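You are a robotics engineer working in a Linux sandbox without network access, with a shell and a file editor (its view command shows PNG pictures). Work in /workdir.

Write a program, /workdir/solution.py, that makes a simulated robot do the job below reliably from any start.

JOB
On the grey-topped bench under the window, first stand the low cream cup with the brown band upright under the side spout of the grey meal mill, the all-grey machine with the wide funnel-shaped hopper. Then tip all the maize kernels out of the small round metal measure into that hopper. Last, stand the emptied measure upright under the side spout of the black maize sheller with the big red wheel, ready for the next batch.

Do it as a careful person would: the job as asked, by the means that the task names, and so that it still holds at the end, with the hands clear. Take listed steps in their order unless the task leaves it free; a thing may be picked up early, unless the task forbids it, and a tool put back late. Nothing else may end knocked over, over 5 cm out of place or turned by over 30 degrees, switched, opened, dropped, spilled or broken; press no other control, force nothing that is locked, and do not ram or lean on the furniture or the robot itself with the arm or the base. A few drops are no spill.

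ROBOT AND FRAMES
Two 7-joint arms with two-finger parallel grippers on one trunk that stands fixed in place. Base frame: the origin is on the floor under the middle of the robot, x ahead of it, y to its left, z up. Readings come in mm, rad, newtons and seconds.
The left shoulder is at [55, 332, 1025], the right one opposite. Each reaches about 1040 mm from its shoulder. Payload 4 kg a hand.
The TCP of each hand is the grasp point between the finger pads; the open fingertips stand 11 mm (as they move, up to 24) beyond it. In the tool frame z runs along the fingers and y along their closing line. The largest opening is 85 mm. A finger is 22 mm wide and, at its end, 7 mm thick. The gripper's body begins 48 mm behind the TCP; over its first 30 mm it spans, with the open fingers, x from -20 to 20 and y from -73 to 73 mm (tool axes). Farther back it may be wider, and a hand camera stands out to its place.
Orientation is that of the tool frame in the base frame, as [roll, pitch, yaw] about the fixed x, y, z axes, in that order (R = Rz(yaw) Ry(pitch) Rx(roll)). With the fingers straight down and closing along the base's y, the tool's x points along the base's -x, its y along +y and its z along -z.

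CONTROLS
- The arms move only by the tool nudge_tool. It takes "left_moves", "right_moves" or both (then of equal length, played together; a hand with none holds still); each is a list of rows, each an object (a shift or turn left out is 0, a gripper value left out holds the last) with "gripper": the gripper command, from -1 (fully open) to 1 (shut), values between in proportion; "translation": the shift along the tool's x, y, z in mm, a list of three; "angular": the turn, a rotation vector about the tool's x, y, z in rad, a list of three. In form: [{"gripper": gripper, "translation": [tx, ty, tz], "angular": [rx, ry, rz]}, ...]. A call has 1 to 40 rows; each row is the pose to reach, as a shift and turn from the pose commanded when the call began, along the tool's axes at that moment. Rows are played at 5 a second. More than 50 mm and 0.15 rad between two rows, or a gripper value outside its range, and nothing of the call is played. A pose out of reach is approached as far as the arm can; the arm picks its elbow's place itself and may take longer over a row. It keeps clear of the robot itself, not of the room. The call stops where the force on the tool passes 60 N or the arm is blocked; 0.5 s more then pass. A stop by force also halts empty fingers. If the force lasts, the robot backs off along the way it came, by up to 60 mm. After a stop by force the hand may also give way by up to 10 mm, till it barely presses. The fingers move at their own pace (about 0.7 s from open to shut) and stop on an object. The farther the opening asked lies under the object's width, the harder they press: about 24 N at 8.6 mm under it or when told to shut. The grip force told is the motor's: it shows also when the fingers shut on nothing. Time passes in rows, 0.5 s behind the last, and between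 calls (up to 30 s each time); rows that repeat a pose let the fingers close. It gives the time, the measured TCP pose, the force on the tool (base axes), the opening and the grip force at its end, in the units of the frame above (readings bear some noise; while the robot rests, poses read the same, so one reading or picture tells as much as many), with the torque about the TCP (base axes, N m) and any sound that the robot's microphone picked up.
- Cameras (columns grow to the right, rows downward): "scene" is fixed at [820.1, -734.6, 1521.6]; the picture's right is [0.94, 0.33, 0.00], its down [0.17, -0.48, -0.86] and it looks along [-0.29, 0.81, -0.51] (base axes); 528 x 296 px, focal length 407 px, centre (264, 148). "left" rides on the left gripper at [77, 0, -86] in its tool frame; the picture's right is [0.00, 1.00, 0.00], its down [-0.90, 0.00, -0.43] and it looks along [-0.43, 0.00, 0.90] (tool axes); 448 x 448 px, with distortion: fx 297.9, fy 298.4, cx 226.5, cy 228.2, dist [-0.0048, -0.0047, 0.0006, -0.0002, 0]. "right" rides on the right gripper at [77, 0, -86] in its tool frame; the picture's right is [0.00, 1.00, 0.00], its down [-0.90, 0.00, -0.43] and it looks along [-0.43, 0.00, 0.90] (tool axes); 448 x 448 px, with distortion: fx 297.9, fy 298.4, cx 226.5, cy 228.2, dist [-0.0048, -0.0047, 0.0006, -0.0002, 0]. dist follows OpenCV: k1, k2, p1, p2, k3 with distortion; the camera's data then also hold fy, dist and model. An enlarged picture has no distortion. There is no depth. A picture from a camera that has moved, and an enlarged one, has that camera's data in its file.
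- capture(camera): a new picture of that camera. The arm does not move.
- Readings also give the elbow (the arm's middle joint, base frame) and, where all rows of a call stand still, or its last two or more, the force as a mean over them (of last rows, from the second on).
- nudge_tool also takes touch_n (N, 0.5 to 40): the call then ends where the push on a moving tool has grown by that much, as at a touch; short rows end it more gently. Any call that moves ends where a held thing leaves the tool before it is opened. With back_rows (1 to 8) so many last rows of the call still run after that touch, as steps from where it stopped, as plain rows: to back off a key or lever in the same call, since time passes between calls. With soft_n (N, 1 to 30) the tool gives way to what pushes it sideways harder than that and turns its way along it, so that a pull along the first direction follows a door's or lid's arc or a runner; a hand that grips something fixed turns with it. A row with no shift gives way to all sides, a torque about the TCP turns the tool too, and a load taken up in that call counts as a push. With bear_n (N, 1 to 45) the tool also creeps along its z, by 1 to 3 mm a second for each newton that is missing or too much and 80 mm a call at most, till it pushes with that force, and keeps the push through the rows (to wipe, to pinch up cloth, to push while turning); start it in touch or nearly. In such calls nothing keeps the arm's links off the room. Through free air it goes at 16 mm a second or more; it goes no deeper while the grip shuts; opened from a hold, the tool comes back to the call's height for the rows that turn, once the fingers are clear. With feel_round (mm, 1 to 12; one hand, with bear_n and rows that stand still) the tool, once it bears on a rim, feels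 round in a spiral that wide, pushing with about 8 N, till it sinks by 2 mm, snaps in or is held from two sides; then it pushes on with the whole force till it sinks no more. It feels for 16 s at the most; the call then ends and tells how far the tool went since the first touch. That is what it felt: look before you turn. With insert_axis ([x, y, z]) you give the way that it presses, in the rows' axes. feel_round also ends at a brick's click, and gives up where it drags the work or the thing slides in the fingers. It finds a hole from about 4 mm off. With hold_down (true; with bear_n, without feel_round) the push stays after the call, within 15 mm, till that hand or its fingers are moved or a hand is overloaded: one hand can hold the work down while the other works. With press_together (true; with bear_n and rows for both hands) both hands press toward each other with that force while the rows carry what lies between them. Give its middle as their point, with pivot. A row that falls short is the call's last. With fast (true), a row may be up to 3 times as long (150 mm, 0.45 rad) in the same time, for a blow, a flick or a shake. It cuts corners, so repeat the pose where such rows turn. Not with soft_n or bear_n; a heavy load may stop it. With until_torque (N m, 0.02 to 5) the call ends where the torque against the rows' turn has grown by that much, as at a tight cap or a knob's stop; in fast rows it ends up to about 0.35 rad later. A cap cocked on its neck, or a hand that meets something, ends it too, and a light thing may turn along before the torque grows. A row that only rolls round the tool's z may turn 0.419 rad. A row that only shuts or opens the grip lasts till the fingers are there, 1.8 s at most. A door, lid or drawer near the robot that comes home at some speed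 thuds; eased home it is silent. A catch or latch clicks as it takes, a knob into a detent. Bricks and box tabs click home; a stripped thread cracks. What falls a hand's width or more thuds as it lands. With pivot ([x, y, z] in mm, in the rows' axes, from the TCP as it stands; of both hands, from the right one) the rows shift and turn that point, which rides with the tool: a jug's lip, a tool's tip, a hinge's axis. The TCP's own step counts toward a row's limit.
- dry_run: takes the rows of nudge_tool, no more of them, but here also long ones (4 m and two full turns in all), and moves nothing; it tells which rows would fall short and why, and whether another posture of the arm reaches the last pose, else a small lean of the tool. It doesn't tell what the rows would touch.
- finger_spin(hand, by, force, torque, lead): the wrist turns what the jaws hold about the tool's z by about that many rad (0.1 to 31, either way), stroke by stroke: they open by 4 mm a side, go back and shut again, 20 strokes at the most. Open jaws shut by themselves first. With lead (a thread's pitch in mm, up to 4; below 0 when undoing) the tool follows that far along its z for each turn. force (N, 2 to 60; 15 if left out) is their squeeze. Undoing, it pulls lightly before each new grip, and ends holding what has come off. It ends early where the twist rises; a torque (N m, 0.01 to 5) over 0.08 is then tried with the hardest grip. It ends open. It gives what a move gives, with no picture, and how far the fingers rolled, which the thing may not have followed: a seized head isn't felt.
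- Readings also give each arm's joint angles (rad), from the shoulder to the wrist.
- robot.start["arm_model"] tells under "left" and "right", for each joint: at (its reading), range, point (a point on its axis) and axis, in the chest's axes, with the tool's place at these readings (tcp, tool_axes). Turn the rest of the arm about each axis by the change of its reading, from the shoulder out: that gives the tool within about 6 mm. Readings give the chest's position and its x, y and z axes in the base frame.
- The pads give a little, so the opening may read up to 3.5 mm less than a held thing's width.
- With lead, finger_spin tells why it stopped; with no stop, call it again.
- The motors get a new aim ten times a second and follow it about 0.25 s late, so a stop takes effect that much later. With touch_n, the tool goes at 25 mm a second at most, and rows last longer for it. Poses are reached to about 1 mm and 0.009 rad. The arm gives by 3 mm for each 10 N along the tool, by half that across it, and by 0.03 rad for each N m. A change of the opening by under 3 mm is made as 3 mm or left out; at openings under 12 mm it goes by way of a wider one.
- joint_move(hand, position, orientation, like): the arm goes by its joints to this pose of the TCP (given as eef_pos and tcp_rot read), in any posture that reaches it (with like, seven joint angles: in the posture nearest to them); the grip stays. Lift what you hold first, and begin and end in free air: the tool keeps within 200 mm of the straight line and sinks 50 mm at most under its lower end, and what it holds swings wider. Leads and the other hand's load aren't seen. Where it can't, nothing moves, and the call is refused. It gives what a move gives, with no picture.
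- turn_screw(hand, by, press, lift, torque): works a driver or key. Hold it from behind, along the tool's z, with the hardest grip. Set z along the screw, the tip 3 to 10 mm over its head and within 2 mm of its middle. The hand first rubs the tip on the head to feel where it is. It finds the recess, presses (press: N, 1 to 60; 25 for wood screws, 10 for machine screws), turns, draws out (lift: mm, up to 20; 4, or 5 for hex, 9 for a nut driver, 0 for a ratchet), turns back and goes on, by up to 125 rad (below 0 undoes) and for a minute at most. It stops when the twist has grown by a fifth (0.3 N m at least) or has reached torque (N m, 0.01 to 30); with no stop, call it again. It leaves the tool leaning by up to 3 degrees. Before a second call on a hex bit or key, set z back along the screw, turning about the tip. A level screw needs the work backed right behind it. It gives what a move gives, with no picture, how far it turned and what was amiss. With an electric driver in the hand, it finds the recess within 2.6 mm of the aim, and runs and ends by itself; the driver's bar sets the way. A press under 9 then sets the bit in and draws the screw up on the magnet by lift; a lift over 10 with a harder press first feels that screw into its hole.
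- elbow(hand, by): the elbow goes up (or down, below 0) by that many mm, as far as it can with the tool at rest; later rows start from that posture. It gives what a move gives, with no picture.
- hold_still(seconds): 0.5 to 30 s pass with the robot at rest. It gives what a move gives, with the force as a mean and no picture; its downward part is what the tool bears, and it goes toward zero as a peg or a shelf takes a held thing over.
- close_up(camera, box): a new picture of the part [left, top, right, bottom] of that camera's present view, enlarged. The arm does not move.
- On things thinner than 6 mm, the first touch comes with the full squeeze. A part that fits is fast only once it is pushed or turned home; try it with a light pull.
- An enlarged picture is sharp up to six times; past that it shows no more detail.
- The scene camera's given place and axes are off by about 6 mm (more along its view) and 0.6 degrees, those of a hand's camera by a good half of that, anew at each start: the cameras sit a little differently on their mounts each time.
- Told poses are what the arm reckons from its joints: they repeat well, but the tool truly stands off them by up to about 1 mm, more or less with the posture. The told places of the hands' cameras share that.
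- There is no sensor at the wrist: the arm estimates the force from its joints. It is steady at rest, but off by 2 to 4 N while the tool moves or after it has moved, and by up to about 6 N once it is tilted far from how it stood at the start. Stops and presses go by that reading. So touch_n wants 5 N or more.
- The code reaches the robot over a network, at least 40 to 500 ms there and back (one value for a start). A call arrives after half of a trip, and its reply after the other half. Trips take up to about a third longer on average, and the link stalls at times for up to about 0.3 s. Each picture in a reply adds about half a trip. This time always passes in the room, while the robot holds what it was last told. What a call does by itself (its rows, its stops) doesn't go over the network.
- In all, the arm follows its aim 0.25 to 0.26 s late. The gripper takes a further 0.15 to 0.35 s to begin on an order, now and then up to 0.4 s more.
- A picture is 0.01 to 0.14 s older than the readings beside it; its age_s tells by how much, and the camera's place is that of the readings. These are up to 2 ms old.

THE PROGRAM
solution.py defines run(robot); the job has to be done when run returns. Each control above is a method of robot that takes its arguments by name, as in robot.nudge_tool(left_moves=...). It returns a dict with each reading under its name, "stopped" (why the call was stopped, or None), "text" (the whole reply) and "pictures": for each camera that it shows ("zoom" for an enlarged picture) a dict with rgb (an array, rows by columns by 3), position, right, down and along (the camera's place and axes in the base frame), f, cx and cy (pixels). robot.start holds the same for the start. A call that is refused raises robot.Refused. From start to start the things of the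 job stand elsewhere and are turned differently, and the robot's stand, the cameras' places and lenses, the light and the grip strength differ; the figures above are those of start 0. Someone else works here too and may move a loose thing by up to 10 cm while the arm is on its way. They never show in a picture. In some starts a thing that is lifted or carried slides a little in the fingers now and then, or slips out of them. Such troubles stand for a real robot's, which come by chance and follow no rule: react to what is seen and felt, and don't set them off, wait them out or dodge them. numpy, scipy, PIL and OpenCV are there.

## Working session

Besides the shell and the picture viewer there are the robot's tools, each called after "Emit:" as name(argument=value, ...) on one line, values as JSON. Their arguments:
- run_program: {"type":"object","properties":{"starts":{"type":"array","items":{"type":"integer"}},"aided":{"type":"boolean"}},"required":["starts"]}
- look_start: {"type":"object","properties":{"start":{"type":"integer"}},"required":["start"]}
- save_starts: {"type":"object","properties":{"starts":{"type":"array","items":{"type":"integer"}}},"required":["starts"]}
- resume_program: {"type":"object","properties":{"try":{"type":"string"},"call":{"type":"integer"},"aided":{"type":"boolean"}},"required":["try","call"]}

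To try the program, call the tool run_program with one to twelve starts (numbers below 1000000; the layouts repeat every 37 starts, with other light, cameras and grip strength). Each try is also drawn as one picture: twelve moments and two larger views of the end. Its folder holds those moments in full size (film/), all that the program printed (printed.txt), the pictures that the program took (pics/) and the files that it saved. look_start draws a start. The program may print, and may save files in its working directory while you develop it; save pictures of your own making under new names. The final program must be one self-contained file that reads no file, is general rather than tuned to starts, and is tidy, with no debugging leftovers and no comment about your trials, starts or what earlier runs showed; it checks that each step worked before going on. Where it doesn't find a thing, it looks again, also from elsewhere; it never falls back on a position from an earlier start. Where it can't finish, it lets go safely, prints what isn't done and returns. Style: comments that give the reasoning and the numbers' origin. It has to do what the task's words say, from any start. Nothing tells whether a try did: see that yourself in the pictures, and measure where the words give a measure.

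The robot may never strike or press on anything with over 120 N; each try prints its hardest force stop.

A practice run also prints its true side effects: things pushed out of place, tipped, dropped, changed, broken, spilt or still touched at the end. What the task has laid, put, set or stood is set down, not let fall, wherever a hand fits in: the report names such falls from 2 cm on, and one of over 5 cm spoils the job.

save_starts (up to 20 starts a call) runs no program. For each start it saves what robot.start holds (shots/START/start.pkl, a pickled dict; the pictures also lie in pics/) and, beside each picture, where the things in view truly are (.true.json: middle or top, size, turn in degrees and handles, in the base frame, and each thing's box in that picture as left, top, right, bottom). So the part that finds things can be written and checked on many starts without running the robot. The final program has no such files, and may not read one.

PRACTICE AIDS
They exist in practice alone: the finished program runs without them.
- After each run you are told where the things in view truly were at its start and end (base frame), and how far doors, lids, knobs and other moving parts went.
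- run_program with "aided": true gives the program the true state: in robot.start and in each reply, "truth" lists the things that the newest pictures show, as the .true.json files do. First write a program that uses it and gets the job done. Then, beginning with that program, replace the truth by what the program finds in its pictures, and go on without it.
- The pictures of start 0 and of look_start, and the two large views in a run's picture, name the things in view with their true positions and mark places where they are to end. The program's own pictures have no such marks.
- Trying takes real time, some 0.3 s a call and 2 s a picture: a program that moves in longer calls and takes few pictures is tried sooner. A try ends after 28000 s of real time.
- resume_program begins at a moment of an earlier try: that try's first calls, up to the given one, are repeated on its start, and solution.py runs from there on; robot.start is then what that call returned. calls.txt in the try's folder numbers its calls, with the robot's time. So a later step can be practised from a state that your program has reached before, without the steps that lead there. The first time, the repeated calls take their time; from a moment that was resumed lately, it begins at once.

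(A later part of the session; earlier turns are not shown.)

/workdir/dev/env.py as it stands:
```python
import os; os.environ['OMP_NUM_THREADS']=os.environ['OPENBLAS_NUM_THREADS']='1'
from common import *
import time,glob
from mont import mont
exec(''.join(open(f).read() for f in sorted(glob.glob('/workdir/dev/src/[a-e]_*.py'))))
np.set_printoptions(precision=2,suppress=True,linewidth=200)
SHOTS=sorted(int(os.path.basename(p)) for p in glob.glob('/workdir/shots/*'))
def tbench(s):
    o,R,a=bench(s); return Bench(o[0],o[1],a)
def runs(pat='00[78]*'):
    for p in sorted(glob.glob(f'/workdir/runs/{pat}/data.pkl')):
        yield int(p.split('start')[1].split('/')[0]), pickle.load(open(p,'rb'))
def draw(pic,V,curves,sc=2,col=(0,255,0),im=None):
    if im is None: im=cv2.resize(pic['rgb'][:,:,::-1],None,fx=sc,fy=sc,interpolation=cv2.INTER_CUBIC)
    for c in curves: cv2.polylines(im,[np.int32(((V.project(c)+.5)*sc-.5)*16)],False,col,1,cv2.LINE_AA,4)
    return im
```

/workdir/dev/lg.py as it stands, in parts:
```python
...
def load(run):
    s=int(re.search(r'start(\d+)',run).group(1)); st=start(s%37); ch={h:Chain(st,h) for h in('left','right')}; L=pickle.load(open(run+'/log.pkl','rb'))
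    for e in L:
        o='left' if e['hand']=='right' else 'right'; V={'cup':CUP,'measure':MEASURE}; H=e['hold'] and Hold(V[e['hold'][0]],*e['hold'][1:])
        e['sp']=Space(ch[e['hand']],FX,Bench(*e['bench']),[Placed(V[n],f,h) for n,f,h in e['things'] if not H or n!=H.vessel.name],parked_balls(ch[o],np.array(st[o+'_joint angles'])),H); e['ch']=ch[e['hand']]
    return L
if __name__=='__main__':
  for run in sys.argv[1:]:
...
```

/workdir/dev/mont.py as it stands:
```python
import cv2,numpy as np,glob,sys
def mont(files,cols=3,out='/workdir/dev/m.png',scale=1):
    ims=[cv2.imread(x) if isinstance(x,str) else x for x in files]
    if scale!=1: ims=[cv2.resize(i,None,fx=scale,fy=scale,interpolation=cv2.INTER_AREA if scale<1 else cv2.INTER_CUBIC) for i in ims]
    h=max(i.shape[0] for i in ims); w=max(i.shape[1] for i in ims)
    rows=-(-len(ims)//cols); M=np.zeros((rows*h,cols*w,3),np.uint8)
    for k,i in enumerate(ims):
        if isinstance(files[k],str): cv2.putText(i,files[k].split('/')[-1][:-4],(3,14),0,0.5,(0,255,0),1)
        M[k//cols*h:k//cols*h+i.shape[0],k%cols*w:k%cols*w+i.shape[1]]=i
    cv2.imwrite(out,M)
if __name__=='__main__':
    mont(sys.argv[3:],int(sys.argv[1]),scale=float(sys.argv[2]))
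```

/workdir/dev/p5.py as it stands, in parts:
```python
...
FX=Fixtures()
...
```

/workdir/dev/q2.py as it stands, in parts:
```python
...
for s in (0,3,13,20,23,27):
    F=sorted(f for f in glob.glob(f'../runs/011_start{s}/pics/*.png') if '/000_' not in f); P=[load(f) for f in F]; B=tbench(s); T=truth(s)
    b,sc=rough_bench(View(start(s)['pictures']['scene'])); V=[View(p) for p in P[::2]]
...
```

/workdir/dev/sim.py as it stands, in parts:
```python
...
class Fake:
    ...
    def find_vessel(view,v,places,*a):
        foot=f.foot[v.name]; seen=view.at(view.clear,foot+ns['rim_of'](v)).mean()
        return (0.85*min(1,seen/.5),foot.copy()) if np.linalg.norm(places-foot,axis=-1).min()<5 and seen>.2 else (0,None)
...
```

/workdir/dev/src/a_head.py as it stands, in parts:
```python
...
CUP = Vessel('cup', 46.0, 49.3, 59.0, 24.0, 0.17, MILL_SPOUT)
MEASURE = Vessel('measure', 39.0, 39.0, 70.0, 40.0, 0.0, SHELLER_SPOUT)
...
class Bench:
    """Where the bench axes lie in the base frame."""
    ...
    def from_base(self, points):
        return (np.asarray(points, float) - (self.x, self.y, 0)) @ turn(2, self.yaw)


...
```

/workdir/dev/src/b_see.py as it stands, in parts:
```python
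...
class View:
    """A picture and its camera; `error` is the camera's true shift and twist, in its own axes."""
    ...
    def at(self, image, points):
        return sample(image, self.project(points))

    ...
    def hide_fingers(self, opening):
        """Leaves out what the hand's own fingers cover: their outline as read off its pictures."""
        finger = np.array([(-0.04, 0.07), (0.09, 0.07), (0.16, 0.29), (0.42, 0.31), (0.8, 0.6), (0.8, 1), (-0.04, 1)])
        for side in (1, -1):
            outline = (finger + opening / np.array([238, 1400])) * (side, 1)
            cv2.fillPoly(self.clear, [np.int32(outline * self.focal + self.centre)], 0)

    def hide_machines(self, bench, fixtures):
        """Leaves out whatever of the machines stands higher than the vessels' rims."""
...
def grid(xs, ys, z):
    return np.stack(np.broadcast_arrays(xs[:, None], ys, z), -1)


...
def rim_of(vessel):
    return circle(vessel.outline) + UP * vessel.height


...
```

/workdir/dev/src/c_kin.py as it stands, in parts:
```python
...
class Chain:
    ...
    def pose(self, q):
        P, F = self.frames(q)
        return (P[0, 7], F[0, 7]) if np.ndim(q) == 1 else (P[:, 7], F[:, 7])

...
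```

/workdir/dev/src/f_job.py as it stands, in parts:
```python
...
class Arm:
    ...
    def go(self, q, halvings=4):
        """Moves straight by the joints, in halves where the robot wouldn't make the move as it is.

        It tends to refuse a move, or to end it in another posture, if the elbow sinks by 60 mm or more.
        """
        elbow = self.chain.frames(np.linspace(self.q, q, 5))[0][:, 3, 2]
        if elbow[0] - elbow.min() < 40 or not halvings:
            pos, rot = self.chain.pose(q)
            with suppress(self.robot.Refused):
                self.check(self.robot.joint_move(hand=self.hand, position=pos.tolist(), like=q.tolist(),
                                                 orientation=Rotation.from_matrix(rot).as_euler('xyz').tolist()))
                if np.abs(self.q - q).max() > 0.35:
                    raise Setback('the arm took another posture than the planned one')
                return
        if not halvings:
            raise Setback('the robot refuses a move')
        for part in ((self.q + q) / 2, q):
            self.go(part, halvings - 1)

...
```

Emit:
run_program(starts=[234,236,237,238,239,240,241,243])

```text
start 234: the program ran to its end; ended at 184 s after 126 calls; force stops 0; side effects: none; picture: runs/019_start234/film.png
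truly, at the start (base frame, mm): cider cup middle [777.0, 306.0, 829.0], turned 143.0 degrees; meal mill cup spot top [650.0, -68.0, 800.0], turned -90.0 degrees; maize measure middle [812.0, 487.0, 835.0], turned -103.0 degrees; meal mill hopper middle [650.0, 50.0, 1029.0], turned -90.0 degrees; sheller cup spot top [650.0, 300.0, 800.0], turned -90.0 degrees; sheller crank middle [588.0, 440.0, 945.0], turned to -0.0 degrees (shut 0.0, open 360.0); sausage filler crank middle [528.0, -250.0, 862.0], turned to 0.0 degrees (shut 0.0, open 360.0); meal mill crank middle [545.0, 50.0, 875.0], turned to 0.0 degrees (shut 0.0, open 360.0)
truly, at the end (base frame, mm): cider cup middle [636.0, -63.0, 829.0], turned 132.0 degrees; meal mill cup spot top [650.0, -68.0, 800.0], turned -90.0 degrees; maize measure middle [654.0, 303.0, 835.0], turned -130.0 degrees; meal mill hopper middle [650.0, 50.0, 1029.0], turned -90.0 degrees; sheller crank middle [588.0, 440.0, 945.0], turned to -0.0 degrees (shut 0.0, open 360.0); sausage filler crank middle [528.0, -250.0, 862.0], turned to 0.0 degrees (shut 0.0, open 360.0); meal mill crank middle [545.0, 50.0, 875.0], turned to 0.0 degrees (shut 0.0, open 360.0)
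truly, parts that move: sheller crank turns from 0 (shut) to 360 (open) degrees: -0 at the start, -0 to -0 on the way, -0 at the end; sausage filler crank turns from 0 (shut) to 360 (open) degrees: 0 at the start, 0 to 0 on the way, 0 at the end; meal mill crank turns from 0 (shut) to 360 (open) degrees: 0 at the start, 0 to 0 on the way, 0 at the end; separator milk cock turns from 0 (shut) to 30 (open) degrees: -0 at the start, -0 to -0 on the way, -0 at the end
The job is done.

start 236: the program ran to its end; ended at 212 s after 128 calls; force stops 0; side effects: none; picture: runs/019_start236/film.png
truly, at the start (base frame, mm): cider cup middle [663.0, -511.0, 829.0], turned 113.0 degrees; meal mill cup spot top [412.0, -508.0, 800.0], turned -135.0 degrees; maize measure middle [803.0, -565.0, 835.0], turned 141.0 degrees; meal mill hopper middle [495.0, -424.0, 1029.0], turned -135.0 degrees; sheller cup spot top [672.0, -247.0, 800.0], turned -135.0 degrees; sausage filler crank middle [197.0, -550.0, 862.0], turned to 0.0 degrees (shut 0.0, open 360.0)
truly, at the end (base frame, mm): cider cup middle [404.0, -493.0, 829.0], turned 131.0 degrees; maize measure middle [673.0, -243.0, 835.0], turned -166.0 degrees; meal mill hopper middle [495.0, -424.0, 1029.0], turned -135.0 degrees; sausage filler crank middle [197.0, -550.0, 862.0], turned to 0.0 degrees (shut 0.0, open 360.0)
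truly, parts that move: sausage filler crank turns from 0 (shut) to 360 (open) degrees: 0 at the start, 0 to 0 on the way, 0 at the end; meal mill crank turns from 0 (shut) to 360 (open) degrees: 0 at the start, 0 to 0 on the way, 0 at the end; sheller crank turns from 0 (shut) to 360 (open) degrees: -0 at the start, -0 to -0 on the way, -0 at the end
Setback: the measure has slipped out of the fingers.
The job is done.

start 237: the program ran to its end; ended at 170 s after 120 calls; force stops 0; side effects: none; picture: runs/019_start237/film.png
truly, at the start (base frame, mm): cider cup middle [777.0, -484.0, 829.0], turned 174.0 degrees; meal mill cup spot top [482.0, -437.0, 800.0], turned -135.0 degrees; maize measure middle [817.0, -315.0, 835.0], turned -89.0 degrees; meal mill hopper middle [566.0, -354.0, 1029.0], turned -135.0 degrees; sheller cup spot top [742.0, -177.0, 800.0], turned -135.0 degrees; meal mill crank middle [491.0, -279.0, 875.0], turned to 0.0 degrees (shut 0.0, open 360.0); sausage filler crank middle [267.0, -479.0, 862.0], turned to 0.0 degrees (shut 0.0, open 360.0)
truly, at the end (base frame, mm): cider cup middle [469.0, -449.0, 829.0], turned -145.0 degrees; meal mill cup spot top [482.0, -437.0, 800.0], turned -135.0 degrees; maize measure middle [735.0, -169.0, 835.0], turned -69.0 degrees; meal mill hopper middle [566.0, -354.0, 1029.0], turned -135.0 degrees; meal mill crank middle [491.0, -279.0, 875.0], turned to 0.0 degrees (shut 0.0, open 360.0); sausage filler crank middle [267.0, -479.0, 862.0], turned to 0.0 degrees (shut 0.0, open 360.0)
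truly, parts that move: meal mill crank turns from 0 (shut) to 360 (open) degrees: 0 at the start, 0 to 0 on the way, 0 at the end; sausage filler crank turns from 0 (shut) to 360 (open) degrees: 0 at the start, 0 to 0 on the way, 0 at the end; sheller crank turns from 0 (shut) to 360 (open) degrees: -0 at the start, -0 to -0 on the way, -0 at the end
The job is done.

start 238: the program ran to its end; ended at 347 s after 170 calls; force stops 0; side effects: none; picture: runs/019_start238/film.png
truly, at the start (base frame, mm): cider cup middle [888.0, 151.0, 829.0], turned 57.0 degrees; maize measure middle [709.0, 305.0, 835.0], turned -166.0 degrees; meal mill hopper middle [650.0, 50.0, 1029.0], turned -90.0 degrees; sheller cup spot top [650.0, 300.0, 800.0], turned -90.0 degrees; sheller crank middle [588.0, 440.0, 945.0], turned to -0.0 degrees (shut 0.0, open 360.0); sausage filler crank middle [528.0, -250.0, 862.0], turned to 0.0 degrees (shut 0.0, open 360.0); meal mill crank middle [545.0, 50.0, 875.0], turned to 0.0 degrees (shut 0.0, open 360.0)
truly, at the end (base frame, mm): cider cup middle [665.0, -65.0, 829.0], turned 19.0 degrees; meal mill cup spot top [650.0, -68.0, 800.0], turned -90.0 degrees; maize measure middle [649.0, 305.0, 835.0], turned 141.0 degrees; meal mill hopper middle [650.0, 50.0, 1029.0], turned -90.0 degrees; sheller crank middle [588.0, 440.0, 945.0], turned to -0.0 degrees (shut 0.0, open 360.0); sausage filler crank middle [528.0, -250.0, 862.0], turned to 0.0 degrees (shut 0.0, open 360.0); meal mill crank middle [545.0, 50.0, 875.0], turned to 0.0 degrees (shut 0.0, open 360.0)
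truly, parts that move: sheller crank turns from 0 (shut) to 360 (open) degrees: -0 at the start, -0 to -0 on the way, -0 at the end; sausage filler crank turns from 0 (shut) to 360 (open) degrees: 0 at the start, 0 to 0 on the way, 0 at the end; meal mill crank turns from 0 (shut) to 360 (open) degrees: 0 at the start, 0 to 0 on the way, 0 at the end
The job is done.

start 239: the program ran to its end; ended at 237 s after 121 calls; force stops 0; side effects: none; picture: runs/019_start239/film.png
truly, at the start (base frame, mm): cider cup middle [772.0, 29.0, 829.0], turned -25.0 degrees; meal mill cup spot top [650.0, -268.0, 800.0], turned -90.0 degrees; maize measure middle [940.0, 42.0, 835.0], turned 142.0 degrees; meal mill hopper middle [650.0, -150.0, 1029.0], turned -90.0 degrees; sheller cup spot top [650.0, 100.0, 800.0], turned -90.0 degrees; sheller crank middle [588.0, 240.0, 945.0], turned to -0.0 degrees (shut 0.0, open 360.0); sausage filler crank middle [528.0, -450.0, 862.0], turned to 0.0 degrees (shut 0.0, open 360.0); meal mill crank middle [545.0, -150.0, 875.0], turned to 0.0 degrees (shut 0.0, open 360.0)
truly, at the end (base frame, mm): cider cup middle [657.0, -277.0, 829.0], turned -44.0 degrees; meal mill cup spot top [650.0, -268.0, 800.0], turned -90.0 degrees; maize measure middle [648.0, 99.0, 835.0], turned -177.0 degrees; meal mill hopper middle [650.0, -150.0, 1029.0], turned -90.0 degrees; sheller cup spot top [650.0, 100.0, 800.0], turned -90.0 degrees; sheller crank middle [588.0, 240.0, 945.0], turned to -0.0 degrees (shut 0.0, open 360.0); sausage filler crank middle [528.0, -450.0, 862.0], turned to 0.0 degrees (shut 0.0, open 360.0); meal mill crank middle [545.0, -150.0, 875.0], turned to 0.0 degrees (shut 0.0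, open 360.0)
truly, parts that move: sheller crank turns from 0 (shut) to 360 (open) degrees: -0 at the start, -0 to -0 on the way, -0 at the end; sausage filler crank turns from 0 (shut) to 360 (open) degrees: 0 at the start, 0 to 0 on the way, 0 at the end; meal mill crank turns from 0 (shut) to 360 (open) degrees: 0 at the start, 0 to 0 on the way, 0 at the end; separator milk cock turns from 0 (shut) to 30 (open) degrees: -0 at the start, -0 to -0 on the way, -0 at the end
The job is done.

start 240: the program ran to its end; ended at 178 s after 117 calls; force stops 0; side effects: none; picture: runs/019_start240/film.png
truly, at the start (base frame, mm): cider cup middle [829.0, -546.0, 829.0], turned -119.0 degrees; meal mill cup spot top [482.0, -437.0, 800.0], turned -135.0 degrees; maize measure middle [827.0, -293.0, 835.0], turned -111.0 degrees; meal mill hopper middle [566.0, -354.0, 1029.0], turned -135.0 degrees; sheller cup spot top [742.0, -177.0, 800.0], turned -135.0 degrees; meal mill crank middle [491.0, -279.0, 875.0], turned to 0.0 degrees (shut 0.0, open 360.0); sausage filler crank middle [267.0, -479.0, 862.0], turned to 0.0 degrees (shut 0.0, open 360.0)
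truly, at the end (base frame, mm): cider cup middle [489.0, -445.0, 829.0], turned -53.0 degrees; meal mill cup spot top [482.0, -437.0, 800.0], turned -135.0 degrees; maize measure middle [741.0, -174.0, 835.0], turned -97.0 degrees; meal mill hopper middle [566.0, -354.0, 1029.0], turned -135.0 degrees; meal mill crank middle [491.0, -279.0, 875.0], turned to 0.0 degrees (shut 0.0, open 360.0); sausage filler crank middle [267.0, -479.0, 862.0], turned to 0.0 degrees (shut 0.0, open 360.0)
truly, parts that move: meal mill crank turns from 0 (shut) to 360 (open) degrees: 0 at the start, 0 to 0 on the way, 0 at the end; sausage filler crank turns from 0 (shut) to 360 (open) degrees: 0 at the start, 0 to 0 on the way, 0 at the end; sheller crank turns from 0 (shut) to 360 (open) degrees: -0 at the start, -0 to -0 on the way, -0 at the end
The job is done.

start 241: the program ran to its end; ended at 212 s after 138 calls; force stops 0; side effects: none; picture: runs/019_start241/film.png
truly, at the start (base frame, mm): cider cup middle [772.0, -483.0, 829.0], turned 132.0 degrees; meal mill cup spot top [482.0, -437.0, 800.0], turned -135.0 degrees; maize measure middle [833.0, -281.0, 835.0], turned -173.0 degrees; meal mill hopper middle [566.0, -354.0, 1029.0], turned -135.0 degrees; sheller cup spot top [742.0, -177.0, 800.0], turned -135.0 degrees; meal mill crank middle [491.0, -279.0, 875.0], turned to 0.0 degrees (shut 0.0, open 360.0); sausage filler crank middle [267.0, -479.0, 862.0], turned to 0.0 degrees (shut 0.0, open 360.0)
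truly, at the end (base frame, mm): cider cup middle [469.0, -433.0, 829.0], turned 168.0 degrees; meal mill cup spot top [482.0, -437.0, 800.0], turned -135.0 degrees; maize measure middle [740.0, -172.0, 835.0], turned -151.0 degrees; meal mill hopper middle [566.0, -354.0, 1029.0], turned -135.0 degrees; meal mill crank middle [491.0, -279.0, 875.0], turned to 0.0 degrees (shut 0.0, open 360.0); sausage filler crank middle [267.0, -479.0, 862.0], turned to 0.0 degrees (shut 0.0, open 360.0)
truly, parts that move: meal mill crank turns from 0 (shut) to 360 (open) degrees: 0 at the start, 0 to 0 on the way, 0 at the end; sausage filler crank turns from 0 (shut) to 360 (open) degrees: 0 at the start, 0 to 0 on the way, 0 at the end; sheller crank turns from 0 (shut) to 360 (open) degrees: -0 at the start, -0 to -0 on the way, -0 at the end
Setback: the fingers missed the wall of the cup.
Setback: the measure has slipped out of the fingers.
The job is done.

start 243: the program ran to its end; ended at 183 s after 116 calls; force stops 0; side effects: none; picture: runs/019_start243/film.png
truly, at the start (base frame, mm): cider cup middle [759.0, 96.0, 829.0], turned 18.0 degrees; meal mill cup spot top [650.0, -168.0, 800.0], turned -90.0 degrees; maize measure middle [809.0, 338.0, 835.0], turned -65.0 degrees; meal mill hopper middle [650.0, -50.0, 1029.0], turned -90.0 degrees; sheller cup spot top [650.0, 200.0, 800.0], turned -90.0 degrees; sheller crank middle [588.0, 340.0, 945.0], turned to -0.0 degrees (shut 0.0, open 360.0); sausage filler crank middle [528.0, -350.0, 862.0], turned to 0.0 degrees (shut 0.0, open 360.0); meal mill crank middle [545.0, -50.0, 875.0], turned to 0.0 degrees (shut 0.0, open 360.0)
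truly, at the end (base frame, mm): cider cup middle [659.0, -165.0, 829.0], turned 23.0 degrees; meal mill cup spot top [650.0, -168.0, 800.0], turned -90.0 degrees; maize measure middle [650.0, 200.0, 835.0], turned -90.0 degrees; meal mill hopper middle [650.0, -50.0, 1029.0], turned -90.0 degrees; sheller cup spot top [650.0, 200.0, 800.0], turned -90.0 degrees; sheller crank middle [588.0, 340.0, 945.0], turned to -0.0 degrees (shut 0.0, open 360.0); sausage filler crank middle [528.0, -350.0, 862.0], turned to 0.0 degrees (shut 0.0, open 360.0); meal mill crank middle [545.0, -50.0, 875.0], turned to 0.0 degrees (shut 0.0, open 360.0)
truly, parts that move: sheller crank turns from 0 (shut) to 360 (open) degrees: -0 at the start, -0 to -0 on the way, -0 at the end; sausage filler crank turns from 0 (shut) to 360 (open) degrees: 0 at the start, 0 to 0 on the way, 0 at the end; meal mill crank turns from 0 (shut) to 360 (open) degrees: 0 at the start, 0 to 0 on the way, 0 at the end; separator milk cock turns from 0 (shut) to 30 (open) degrees: -0 at the start, -0 to -0 on the way, -0 at the end
The job is done.
```

```bash
cd /workdir/runs; for r in 019_start236 019_start237 019_start241; do echo == $r; cut -c1-110 $r/dbg.txt; done; grep -c refused 019*/dbg.txt; cd ../dev; python3 lg.py ../runs/019*
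```

```text
== 019_start236
  28 survey right c[194,52]159 m[319,119]
  28 choose cup right lean 57 to [0, -118] val 53 3s
  49   hold [-3  0  6] bite 17
  50     w 7.5 > 3.1 z 18
  54   hold [-3  0  6] unseen
  62 placed c[-1,-115]-175 m[319,119]
  62 choose measure right lean 56 to [0, 250] val 63 4s
  82     w 9.2 > 0.0 z 185
  82 SETBACK the measure has slipped out of the fingers
  88 search c[-1,-115]-175 m[275,125]
  88 choose measure right lean 56 to [0, 250] val 66 4s
 160     w 8.8 > 8.2 z 68
 169 placed c[-1,-115]-175 m[-2,253]
 185 search c[-2,-115]177 m[-2,253]?
 193 search c[-2,-115]177 m[-1,254]
== 019_start237
  31 survey right c[252,64]-141 m[153,204]
  31 choose cup right lean 63 to [0, -118] val 53 3s
  54   hold [ 0 -2  1] bite 17
  59 placed c[1,-119]-106? m[153,204]
  64 search c[2,-125]-96 m[153,204]
  64 choose measure right lean 63 to [0, 250] val 65 5s
 103     w 8.9 > 5.3 z 344
 122     w 5.3 > 4.3 z 332
 126   hold [ 3 -1  5] bite 19
 129     w 4.3 > 3.3 z 246
 133     w 3.3 > 2.6 z 69
 135   hold [-1  6 -1] bite 17
 142 placed c[2,-125]-96 m[-9,251]
 154 search c[2,-124]-96 m[-9,251]?
 162 search c[2,-124]-96 m[-9,249]
== 019_start241
  33 survey right c[251,55]177 m[138,239]
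  33 choose cup right lean 63 to [0, -118] val 53 2s
  52 SETBACK the fingers missed the wall of the cup
  59 search c[244,-41]-179 m[138,239]
  59 choose cup right lean 63 to [0, -118] val 55 2s
  83 placed c[0,-118]-145 m[138,239]
  83 choose measure right lean 63 to [0, 250] val 66 4s
 102     w 8.8 > 0.0 z 91
 102 SETBACK the measure has slipped out of the fingers
 108 search c[0,-118]-145 m[164,237]
 108 choose measure right lean 63 to [0, 250] val 66 4s
 124     w 9.9 > 8.3 z 16
 124   hold [3 0 3] bite 19
 128     w 8.3 > 6.4 z 311
 129     w 6.4 > 4.8 z 311
 129   hold [-1 -1  3] bite 17
 168   hold [ 2 -4  4] bite 17
 182 placed c[0,-118]-145 m[-4,251]
 195 search c[1,-119]-146 m[-4,251]?
 202 search c[1,-119]-146 m[-5,251]
019_start234/dbg.txt:0
019_start236/dbg.txt:0
019_start237/dbg.txt:0
019_start238/dbg.txt:0
019_start239/dbg.txt:0
019_start240/dbg.txt:0
019_start241/dbg.txt:0
019_start243/dbg.txt:0
../runs/019_start234
t172 l None dur 2.6/3.1 dev 0.15 gap 88/88/89 slack 0.89 
      [-0.49  0.1  -1.09  1.66 -1.32 -0.29  0.39] 
      [-0.85  0.02 -1.21  1.64 -1.09  0.12 -0.28] 
      [-0.71  0.01 -1.07  1.64 -1.1   0.13 -0.28]
../runs/019_start236
t78 r measure dur 3.2/3.1 dev 0.32 gap 38/38/66 slack 1.03 stopped (right hand): the
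      [-0.99  1.21 -0.95  1.2   0.13  0.33  0.98] 
      [-1.21  0.94 -1.5   1.24  0.22  1.01  0.91] 
      [-1.09  1.01 -1.2   1.23  0.18  0.69  0.94]
t123 r measure dur 1.5/1.6 dev 0.14 gap 29/24/27 slack 0.76 
      [-2.15  0.02 -2.29  1.8   0.95  1.04  0.23] 
      [-2.13 -0.16 -2.27  1.77  0.96  1.12  0.19] 
      [-2.02 -0.18 -2.14  1.78  0.93  1.09  0.21]
t124 r measure dur 1.4/1.5 dev 0.14 gap 27/21/21 slack 0.77 
      [-2.02 -0.18 -2.14  1.78  0.93  1.09  0.21] 
      [-2.16 -0.33 -2.28  1.73  0.94  1.19  0.18] 
      [-2.07 -0.37 -2.14  1.72  0.87  1.14  0.23]
t135 r measure dur 1.3/1.6 dev 0.12 gap 21/20/20 slack 0.76 
      [-2.2  -0.66 -2.21  1.57  0.84  1.33  0.34] 
      [-2.2  -0.48 -2.29  1.66  0.91  1.28  0.22] 
      [-2.13 -0.53 -2.17  1.66  0.85  1.23  0.27]
t137 r measure dur 1.4/1.6 dev 0.14 gap 20/20/21 slack 0.77 
      [-2.13 -0.53 -2.17  1.66  0.85  1.23  0.27] 
      [-2.16 -0.33 -2.28  1.73  0.94  1.19  0.18] 
      [-2.07 -0.37 -2.14  1.73  0.87  1.14  0.24]
t138 r measure dur 1.4/1.7 dev 0.13 gap 21/21/27 slack 0.76 
      [-2.07 -0.37 -2.14  1.73  0.87  1.14  0.24] 
      [-2.13 -0.16 -2.27  1.77  0.96  1.12  0.19] 
      [-2.03 -0.19 -2.14  1.76  0.91  1.09  0.22]
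t140 r measure dur 1.5/1.6 dev 0.15 gap 27/27/29 slack 0.73 
      [-2.03 -0.19 -2.14  1.76  0.91  1.09  0.22] 
      [-2.12  0.01 -2.27  1.8   0.94  1.04  0.23] 
      [-1.97  0.02 -2.13  1.8   0.95  1.05  0.23]
../runs/019_start237
t12 r None dur 2.7/3.1 dev 0.14 gap 78/74/74 slack 0.30 
      [ 2.21 -0.32  2.02  0.82  0.21  1.7   0.92] 
      [ 2.51 -0.36  2.36  0.55  0.18  1.74  0.25] 
      [ 2.48 -0.38  2.22  0.55  0.28  1.75  0.22]
t61 r None dur 1.7/2.3 dev 0.13 gap 22/22/65 slack 0.41 
      [ 1.87 -0.96  2.59  1.45 -0.54  1.34  2.05] 
      [ 1.53 -0.55  2.39  1.34 -0.24  1.63  1.83] 
      [ 1.46 -0.58  2.26  1.35 -0.17  1.6   1.76]
t70 r None dur 1.3/1.5 dev 0.13 gap 65/62/62 slack 0.53 
      [ 1.46 -0.58  2.26  1.34 -0.17  1.61  1.76] 
      [ 1.64 -0.69  2.33  1.27 -0.28  1.52  1.78] 
      [ 1.59 -0.73  2.19  1.27 -0.19  1.5   1.7 ]
t86 r measure dur 3.0/2.7 dev 0.17 gap 41/31/39 slack 0.45 
      [ 2.56 -1.25  2.59  0.87 -0.7   0.97  1.8 ] 
      [ 2.39 -0.8   2.6   0.86 -0.72  1.51  1.55] 
      [ 2.33 -0.82  2.44  0.87 -0.6   1.46  1.5 ]
t89 r measure dur 1.2/1.6 dev 0.14 gap 39/37/37 slack 0.40 
      [ 2.33 -0.82  2.44  0.87 -0.6   1.46  1.5 ] 
      [ 2.25 -0.75  2.6   0.95 -0.73  1.65  1.66] 
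      [ 2.19 -0.78  2.46  0.96 -0.64  1.6   1.62]
t90 r measure dur 1.6/1.9 dev 0.15 gap 39/39/42 slack 0.42 
      [ 2.19 -0.78  2.46  0.96 -0.64  1.6   1.62] 
      [ 2.18 -0.5   2.63  1.19 -0.72  1.41  1.82] 
      [ 2.1  -0.53  2.48  1.19 -0.64  1.37  1.77]
t92 r measure dur 1.5/1.8 dev 0.19 gap 42/42/43 slack 0.40 
      [ 2.1  -0.53  2.48  1.19 -0.64  1.37  1.77] 
      [ 2.17 -0.26  2.66  1.41 -0.7   1.16  1.91] 
      [ 2.03 -0.28  2.46  1.42 -0.62  1.12  1.86]
t93 r measure dur 1.4/1.7 dev 0.18 gap 43/41/42 slack 0.42 
      [ 2.03 -0.28  2.46  1.42 -0.62  1.12  1.86] 
      [ 2.2  -0.06  2.63  1.59 -0.58  0.89  1.86] 
      [ 2.03 -0.06  2.45  1.6  -0.56  0.87  1.84]
t119 r measure dur 1.8/2.1 dev 0.22 gap 31/30/41 slack 0.42 
      [ 2.08  0.08  2.35  1.77 -0.23  0.59  1.55] 
      [ 2.2  -0.06  2.63  1.59 -0.58  0.89  1.86] 
      [ 2.   -0.07  2.42  1.6  -0.55  0.88  1.83]
t121 r measure dur 1.4/1.9 dev 0.17 gap 41/41/43 slack 0.40 
      [ 2.   -0.07  2.42  1.6  -0.55  0.88  1.83] 
      [ 2.17 -0.26  2.66  1.41 -0.7   1.16  1.91] 
      [ 2.05 -0.28  2.49  1.42 -0.63  1.13  1.87]
t122 r measure dur 1.4/1.9 dev 0.16 gap 43/41/41 slack 0.42 
      [ 2.05 -0.28  2.49  1.42 -0.63  1.13  1.87] 
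      [ 2.18 -0.5   2.63  1.19 -0.72  1.41  1.82] 
      [ 2.1  -0.53  2.48  1.2  -0.64  1.37  1.77]
t124 r measure dur 1.1/1.4 dev 0.14 gap 41/41/43 slack 0.52 
      [ 2.1  -0.53  2.48  1.2  -0.64  1.37  1.77] 
      [ 2.18 -0.64  2.54  1.07 -0.68  1.51  1.72] 
      [ 2.12 -0.67  2.4   1.07 -0.59  1.47  1.67]
t125 r measure dur 1.2/1.6 dev 0.14 gap 43/39/39 slack 0.40 
      [ 2.12 -0.67  2.4   1.07 -0.59  1.47  1.67] 
      [ 2.25 -0.75  2.6   0.95 -0.73  1.65  1.66] 
      [ 2.2  -0.78  2.46  0.95 -0.64  1.61  1.62]
t150 r None dur 2.1/2.8 dev 0.13 gap 64/64/64 slack 0.37 
      [ 2.02 -0.64  1.88  1.04  0.09  1.67  1.75] 
      [ 1.81 -0.6   2.45  1.22 -0.13  1.67  1.41] 
      [ 1.75 -0.63  2.32  1.23 -0.06  1.66  1.34]
../runs/019_start238
t8 l None dur 3.2/3.1 dev 0.15 gap 77/77/79 slack 0.30 
      [-2.17 -0.34 -1.79  1.1  -0.21  1.71 -1.9 ] 
      [-2.43 -0.28 -2.28  0.65 -0.02  1.74 -1.23] 
      [-2.38 -0.3  -2.13  0.65 -0.11  1.75 -1.2 ]
t337 l None dur 2.7/3.1 dev 0.13 gap 84/84/89 slack 0.54 
      [ 0.32  0.21 -0.31  1.68  0.62  1.44 -2.16] 
      [-0.36  0.03 -0.63  1.64  0.32  1.5  -2.3 ] 
      [-0.24  0.02 -0.5   1.65  0.31  1.5  -2.29]
../runs/019_start239
t225 l None dur 3.1/3.2 dev 0.15 gap 87/87/89 slack 0.57 
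      [-0.63  0.14 -1.06  1.44  0.3   1.4  -0.16] 
      [-0.99  0.01 -1.17  1.47  0.14  1.47 -0.85] 
      [-0.84  0.01 -1.01  1.47  0.13  1.47 -0.85]
../runs/019_start240
t166 r None dur 2.7/3.1 dev 0.19 gap 87/87/89 slack 0.61 
      [-1.03  0.11 -1.18  1.41  0.12  1.38  0.3 ] 
      [-1.22  0.02 -1.24  1.45  0.03  1.43 -0.36] 
      [-1.03  0.01 -1.05  1.44  0.02  1.44 -0.36]
t169 r None dur 2.7/3.1 dev 0.13 gap 89/89/89 slack 0.56 
      [-1.03  0.01 -1.05  1.44  0.02  1.44 -0.36] 
      [-1.4  -0.07 -1.29  1.48 -0.06  1.48 -1.02] 
      [-1.28 -0.04 -1.2   1.48 -0.03  1.48 -1.05]
../runs/019_start241
t13 r None dur 2.7/3.0 dev 0.16 gap 77/74/74 slack 0.29 
      [ 2.21 -0.33  2.02  0.8   0.21  1.71  0.97] 
      [ 2.51 -0.37  2.37  0.54  0.17  1.75  0.32] 
      [ 2.46 -0.39  2.21  0.55  0.28  1.75  0.28]
t16 r None dur 2.4/2.6 dev 0.15 gap 74/70/70 slack 0.23 
      [ 2.46 -0.39  2.21  0.55  0.28  1.75  0.28] 
      [ 2.79 -0.45  2.6   0.27  0.21  1.81 -0.23] 
      [ 2.77 -0.46  2.45  0.26  0.33  1.82 -0.24]
t100 r measure dur 2.1/2.7 dev 0.46 gap 41/41/75 slack 0.46 stopped (right hand): the
      [ 2.61 -1.27  2.55  0.85 -0.65  0.92  1.75] 
      [ 2.44 -0.85  2.6   0.81 -0.7   1.47  1.53] 
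      [ 2.55 -1.19  2.5   0.85 -0.62  1.01  1.69]
t128 r measure dur 1.5/1.7 dev 0.15 gap 45/38/39 slack 0.37 
      [ 2.48 -0.81  2.62  0.81 -0.73  1.52  1.54] 
      [ 2.26 -0.76  2.64  0.92 -0.75  1.67  1.67] 
      [ 2.21 -0.78  2.49  0.92 -0.65  1.63  1.62]
t129 r measure dur 1.8/1.9 dev 0.16 gap 35/35/37 slack 0.38 
      [ 2.21 -0.78  2.49  0.92 -0.65  1.63  1.62] 
      [ 2.2  -0.51  2.67  1.17 -0.74  1.44  1.83] 
      [ 2.12 -0.53  2.51  1.18 -0.65  1.39  1.78]
t131 r measure dur 1.5/1.8 dev 0.20 gap 37/37/40 slack 0.35 
      [ 2.12 -0.53  2.51  1.18 -0.65  1.39  1.78] 
      [ 2.19 -0.26  2.7   1.4  -0.71  1.18  1.92] 
      [ 2.05 -0.28  2.5   1.41 -0.64  1.14  1.87]
t132 r measure dur 1.6/1.7 dev 0.19 gap 40/39/42 slack 0.38 
      [ 2.05 -0.28  2.5   1.41 -0.64  1.14  1.87] 
      [ 2.23 -0.06  2.68  1.58 -0.59  0.91  1.87] 
      [ 2.05 -0.06  2.49  1.59 -0.57  0.9   1.85]
t134 r measure dur 1.7/2.1 dev 0.12 gap 42/30/31 slack 0.57 
      [ 2.05 -0.06  2.49  1.59 -0.57  0.9   1.85] 
      [ 2.22  0.07  2.49  1.75 -0.21  0.61  1.54] 
      [ 2.1   0.08  2.39  1.76 -0.26  0.61  1.58]
t158 r measure dur 2.3/2.5 dev 0.12 gap 30/28/31 slack 0.57 
      [1.88 0.17 2.   1.82 0.26 0.54 1.05] 
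      [ 2.22  0.07  2.49  1.75 -0.21  0.61  1.54] 
      [ 2.1   0.08  2.38  1.75 -0.25  0.62  1.57]
t160 r measure dur 1.7/2.1 dev 0.22 gap 31/29/41 slack 0.38 
      [ 2.1   0.08  2.38  1.75 -0.25  0.62  1.57] 
      [ 2.23 -0.06  2.68  1.58 -0.59  0.91  1.87] 
      [ 2.02 -0.07  2.45  1.58 -0.56  0.9   1.85]
t162 r measure dur 1.6/1.9 dev 0.20 gap 41/40/40 slack 0.35 
      [ 2.02 -0.07  2.45  1.58 -0.56  0.9   1.85] 
      [ 2.19 -0.26  2.7   1.4  -0.71  1.18  1.92] 
      [ 2.05 -0.28  2.5   1.4  -0.63  1.14  1.87]
t164 r measure dur 1.6/1.9 dev 0.18 gap 40/38/38 slack 0.38 
      [ 2.05 -0.28  2.5   1.4  -0.63  1.14  1.87] 
      [ 2.2  -0.51  2.67  1.17 -0.74  1.44  1.83] 
      [ 2.11 -0.53  2.5   1.17 -0.64  1.39  1.77]
t165 r measure dur 1.2/1.4 dev 0.14 gap 38/38/40 slack 0.49 
      [ 2.11 -0.53  2.5   1.17 -0.64  1.39  1.77] 
      [ 2.19 -0.65  2.57  1.05 -0.7   1.53  1.72] 
      [ 2.13 -0.67  2.42  1.05 -0.61  1.49  1.68]
t166 r measure dur 1.2/1.7 dev 0.15 gap 40/35/35 slack 0.37 
      [ 2.13 -0.67  2.42  1.05 -0.61  1.49  1.68] 
      [ 2.26 -0.76  2.64  0.92 -0.75  1.67  1.67] 
      [ 2.21 -0.78  2.48  0.93 -0.65  1.63  1.62]
../runs/019_start243
t172 l None dur 2.8/3.1 dev 0.20 gap 58/58/89 slack 0.77 
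      [ 1.28  0.21 -0.01  1.81  1.02  0.69 -0.13] 
      [1.43 0.01 0.3  1.76 0.89 0.96 0.54] 
      [1.24 0.02 0.1  1.76 0.9  0.96 0.53]
```

View /workdir/runs/019_start241/film.png

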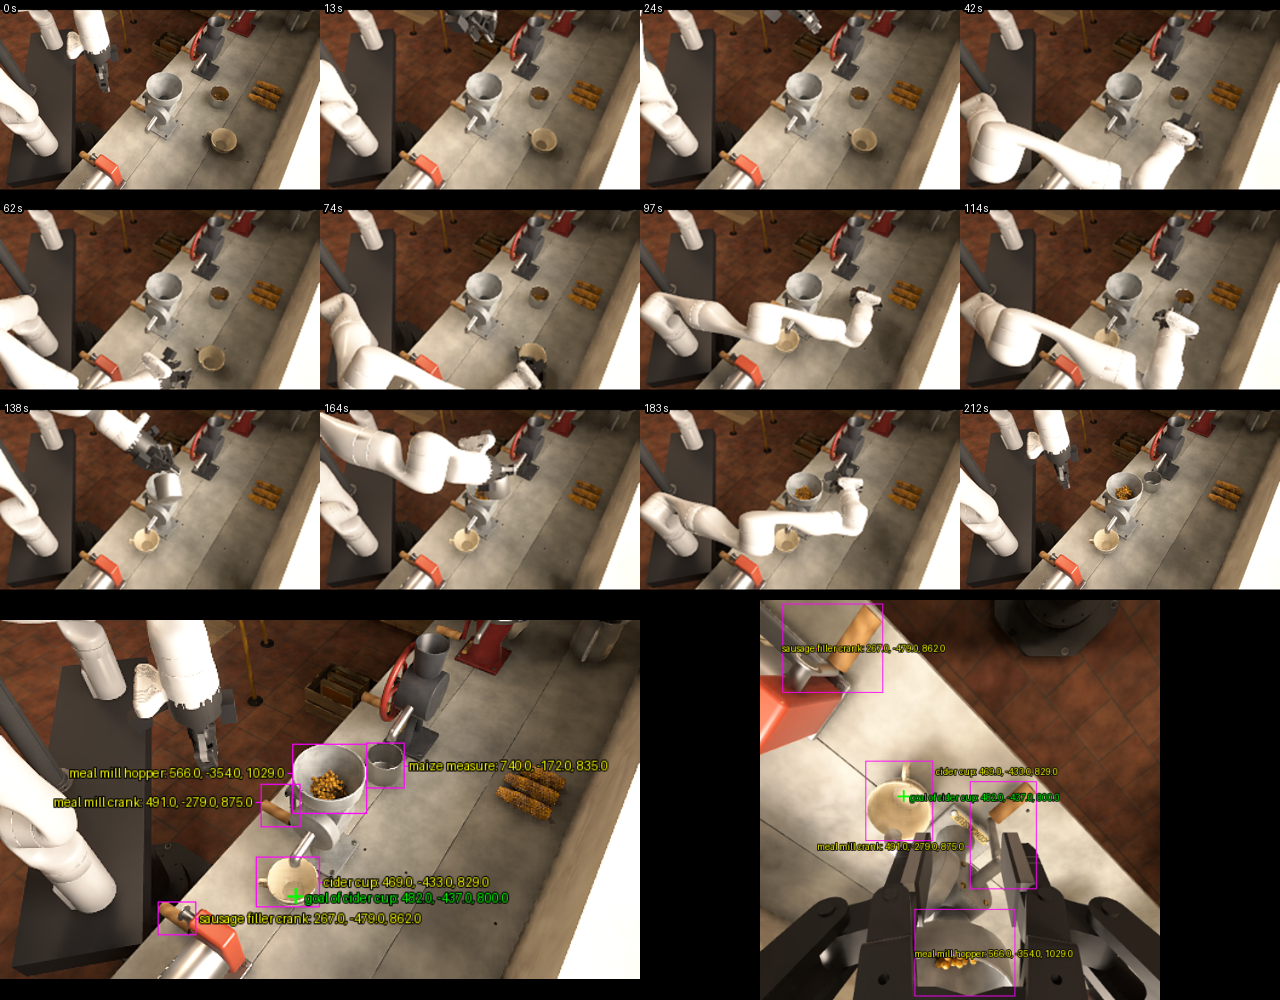

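```bash
cd /workdir/runs/019_start241; grep -n -i "capture\|nudge" calls.txt | cut -c1-110 | head -14; grep -h -o "stopped[^\"]*" calls.txt | head -3; cd /workdir/dev; python3 mont.py 4 0.7 $(ls ../runs/019_start241/pics/*right.png | sed -n 2,5p); python3 - <<'E'
from lg import *
for run in ('../runs/019_start236','../runs/019_start241'):
  for e in load(run):
    if 'err' in e:
        print(e['err'][:300]); P,R=e['ch'].pose(np.linspace(e['q0'],e['q1'],9)); print(Bench(*e['bench']).from_base(P+R@e['hold'][1]).round().astype(int).tolist())
E
```

```text
1:1 1.7 s capture
2:2 4.3 s nudge_tool
8:8 19.7 s nudge_tool
9:9 19.9 s capture
10:10 21.6 s nudge_tool
15:15 32.6 s nudge_tool
16:16 32.8 s capture
17:17 36.8 s nudge_tool
24:24 44.8 s capture
25:25 46.1 s nudge_tool
26:26 49.4 s nudge_tool
27:27 50.8 s nudge_tool
28:28 52.2 s nudge_tool
29:29 55.4 s nudge_tool
stopped (right hand): the held thing left the tool; the commanded pose is now the measured one
[[317, 117, 819], [306, 121, 842], [295, 124, 864], [283, 126, 886], [270, 128, 907], [256, 129, 928], [241, 129, 948], [226, 129, 967], [211, 128, 985]]
stopped (right hand): the held thing left the tool; the commanded pose is now the measured one
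[[138, 240, 818], [139, 238, 828], [140, 235, 837], [141, 232, 846], [141, 230, 855], [142, 227, 864], [142, 224, 873], [142, 221, 882], [142, 218, 890]]
```

View /workdir/dev/m.png

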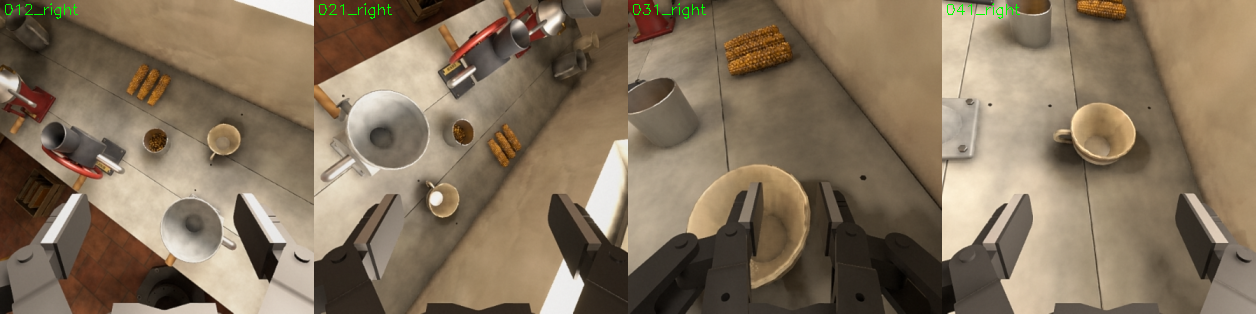

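```bash
cd /workdir/dev; cat ../runs/019_start241/pics/031_right.json | head -c 600; echo; cat > q12.py <<'E'
from lg import *
import json
NEARBY = grid(np.arange(-21, 22, 3.0), np.arange(-21, 22, 3.0), 0.0)
WIDE = grid(np.arange(-123, 124, 3.0), np.arange(-123, 124, 3.0), 0.0)
def pic(p):
    d=json.load(open(p[:-4]+'.json')); d={k:np.array(v) if isinstance(v,list) else v for k,v in d.items()}; d['rgb']=cv2.imread(p)[:,:,::-1]; return d
def prepinch(run):
    L=load(run); C=[l.split() for l in open(run+'/calls.txt')]; P=[p for p in sorted(glob.glob(run+'/pics/*.png')) if '/000_' not in p]
    caps=[i for i,c in enumerate(C) if c[3]=='capture']
    assert len(caps)==len(P),(len(caps),len(P))
    for i,p in zip(caps,P):
        if i and C[i-1][3]=='joint_move':
            e=[e for e in L if e['t1']<=float(C[i][1])+.01][-1]
            if e['hold']: continue
            tcp=e['ch'].pose(e['q1'])[0]; n,f,h=min(e['things'],key=lambda t:np.linalg.norm(t[1]-tcp))
            yield p,e,{'cup':CUP,'measure':MEASURE}[n],f
if __name__=='__main__':
  for run in sys.argv[1:]:
    for p,e,v,f in prepinch(run):
        V=View(pic(p)); V.hide_fingers(34); V.hide_machines(Bench(*e['bench']),FX); t=time.time()
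        a=find_vessel(V,v,f+NEARBY); b=find_vessel(V,v,f+WIDE)
        print(p[12:-4].replace('/pics',''),v.name[0],f'{a[0]:.2f}',None if a[1] is None else (a[1]-f)[:2].round(),f'{b[0]:.2f}',None if b[1] is None else (b[1]-f)[:2].round(),f'vis {V.at(V.clear,f+rim_of(v)).mean():.2f} {time.time()-t:.1f}s')
E
python3 q12.py ../runs/019* ../runs/015*
```

```text
{"position": [730.3, -600.1, 1004.6], "right": [0.4924, -0.8531, -0.1725], "down": [-0.7388, -0.3049, -0.601], "along": [0.4602, 0.4233, -0.7804], "f": 297.9, "cx": 226.5, "cy": 228.2, "fy": 298.4, "dist": [-0.0048, -0.0047, 0.0006, -0.0002, 0], "model": "radial", "age_s": 0.045}
start234/023_left c 0.77 [3. 3.] 0.77 [3. 3.] vis 0.79 0.1s
start234/067_left m 0.72 [1. 0.] 0.71 [2. 0.] vis 0.88 0.1s
start236/028_right c 0.73 [-1.  3.] 0.73 [-1.  3.] vis 0.79 0.1s
start236/049_right m 0.85 [-2.  3.] 0.85 [-2.  3.] vis 0.88 0.1s
start236/071_right m 0.84 [-1.  2.] 0.84 [-1.  2.] vis 0.88 0.1s
start237/031_right c 0.78 [ 4. -2.] 0.79 [ 4. -2.] vis 0.82 0.1s
start237/062_right m 0.81 [3. 2.] 0.81 [3. 2.] vis 0.88 0.1s
start238/064_right c 0.59 [2. 1.] 0.58 [1. 1.] vis 0.82 0.1s
start238/108_left m 0.86 [-1. -1.] 0.86 [-1. -1.] vis 0.85 0.1s
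start238/131_left m 0.90 [1. 4.] 0.90 [1. 4.] vis 0.88 0.1s
start239/034_left c 0.72 [-1. -2.] 0.72 [-2. -2.] vis 0.82 0.1s
start239/068_left m 0.61 [0. 0.] 0.61 [0. 0.] vis 0.88 0.1s
start240/031_right c 0.82 [ 3. -2.] 0.82 [ 3. -2.] vis 0.79 0.1s
start240/053_right m 0.86 [ 2. -2.] 0.87 [ 2. -2.] vis 0.88 0.1s
start241/031_right c 0.76 [-25. -27.] 0.76 [-25. -28.] vis 0.82 0.1s
start241/048_right c 0.74 [ 1. -4.] 0.74 [ 1. -4.] vis 0.82 0.1s
start241/068_right m 0.87 [ 3. -2.] 0.87 [ 3. -2.] vis 0.88 0.1s
start241/086_right m 0.88 [ 2. -2.] 0.88 [ 2. -2.] vis 0.88 0.1s
start243/027_left c 0.72 [-0.  1.] 0.72 [-0.  1.] vis 0.82 0.1s
start243/070_left m 0.78 [-2.  2.] 0.78 [-2.  2.] vis 0.86 0.1s
start20/068_right c 0.74 [ 4. -3.] 0.74 [ 4. -3.] vis 0.85 0.1s
start20/098_right m 0.94 [ 1. -2.] 0.94 [ 1. -2.] vis 0.88 0.1s
start24/027_left c 0.68 [-3.  1.] 0.68 [-3.  0.] vis 0.79 0.1s
start24/072_right c 0.66 [-2. -4.] 0.66 [-2. -4.] vis 0.82 0.1s
start24/099_right m 0.87 [-6. -0.] 0.86 [-6. -0.] vis 0.88 0.1s
start24/117_right m 0.87 [-2.  1.] 0.87 [-2.  1.] vis 0.88 0.1s
start24/143_right m 0.86 [-2.  1.] 0.86 [-2.  1.] vis 0.88 0.1s
start24/158_right m 0.85 [-2.  2.] 0.85 [-2.  1.] vis 0.88 0.1s
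start24/204_right m 0.85 [-3. -0.] 0.85 [-3. -0.] vis 0.88 0.1s
```

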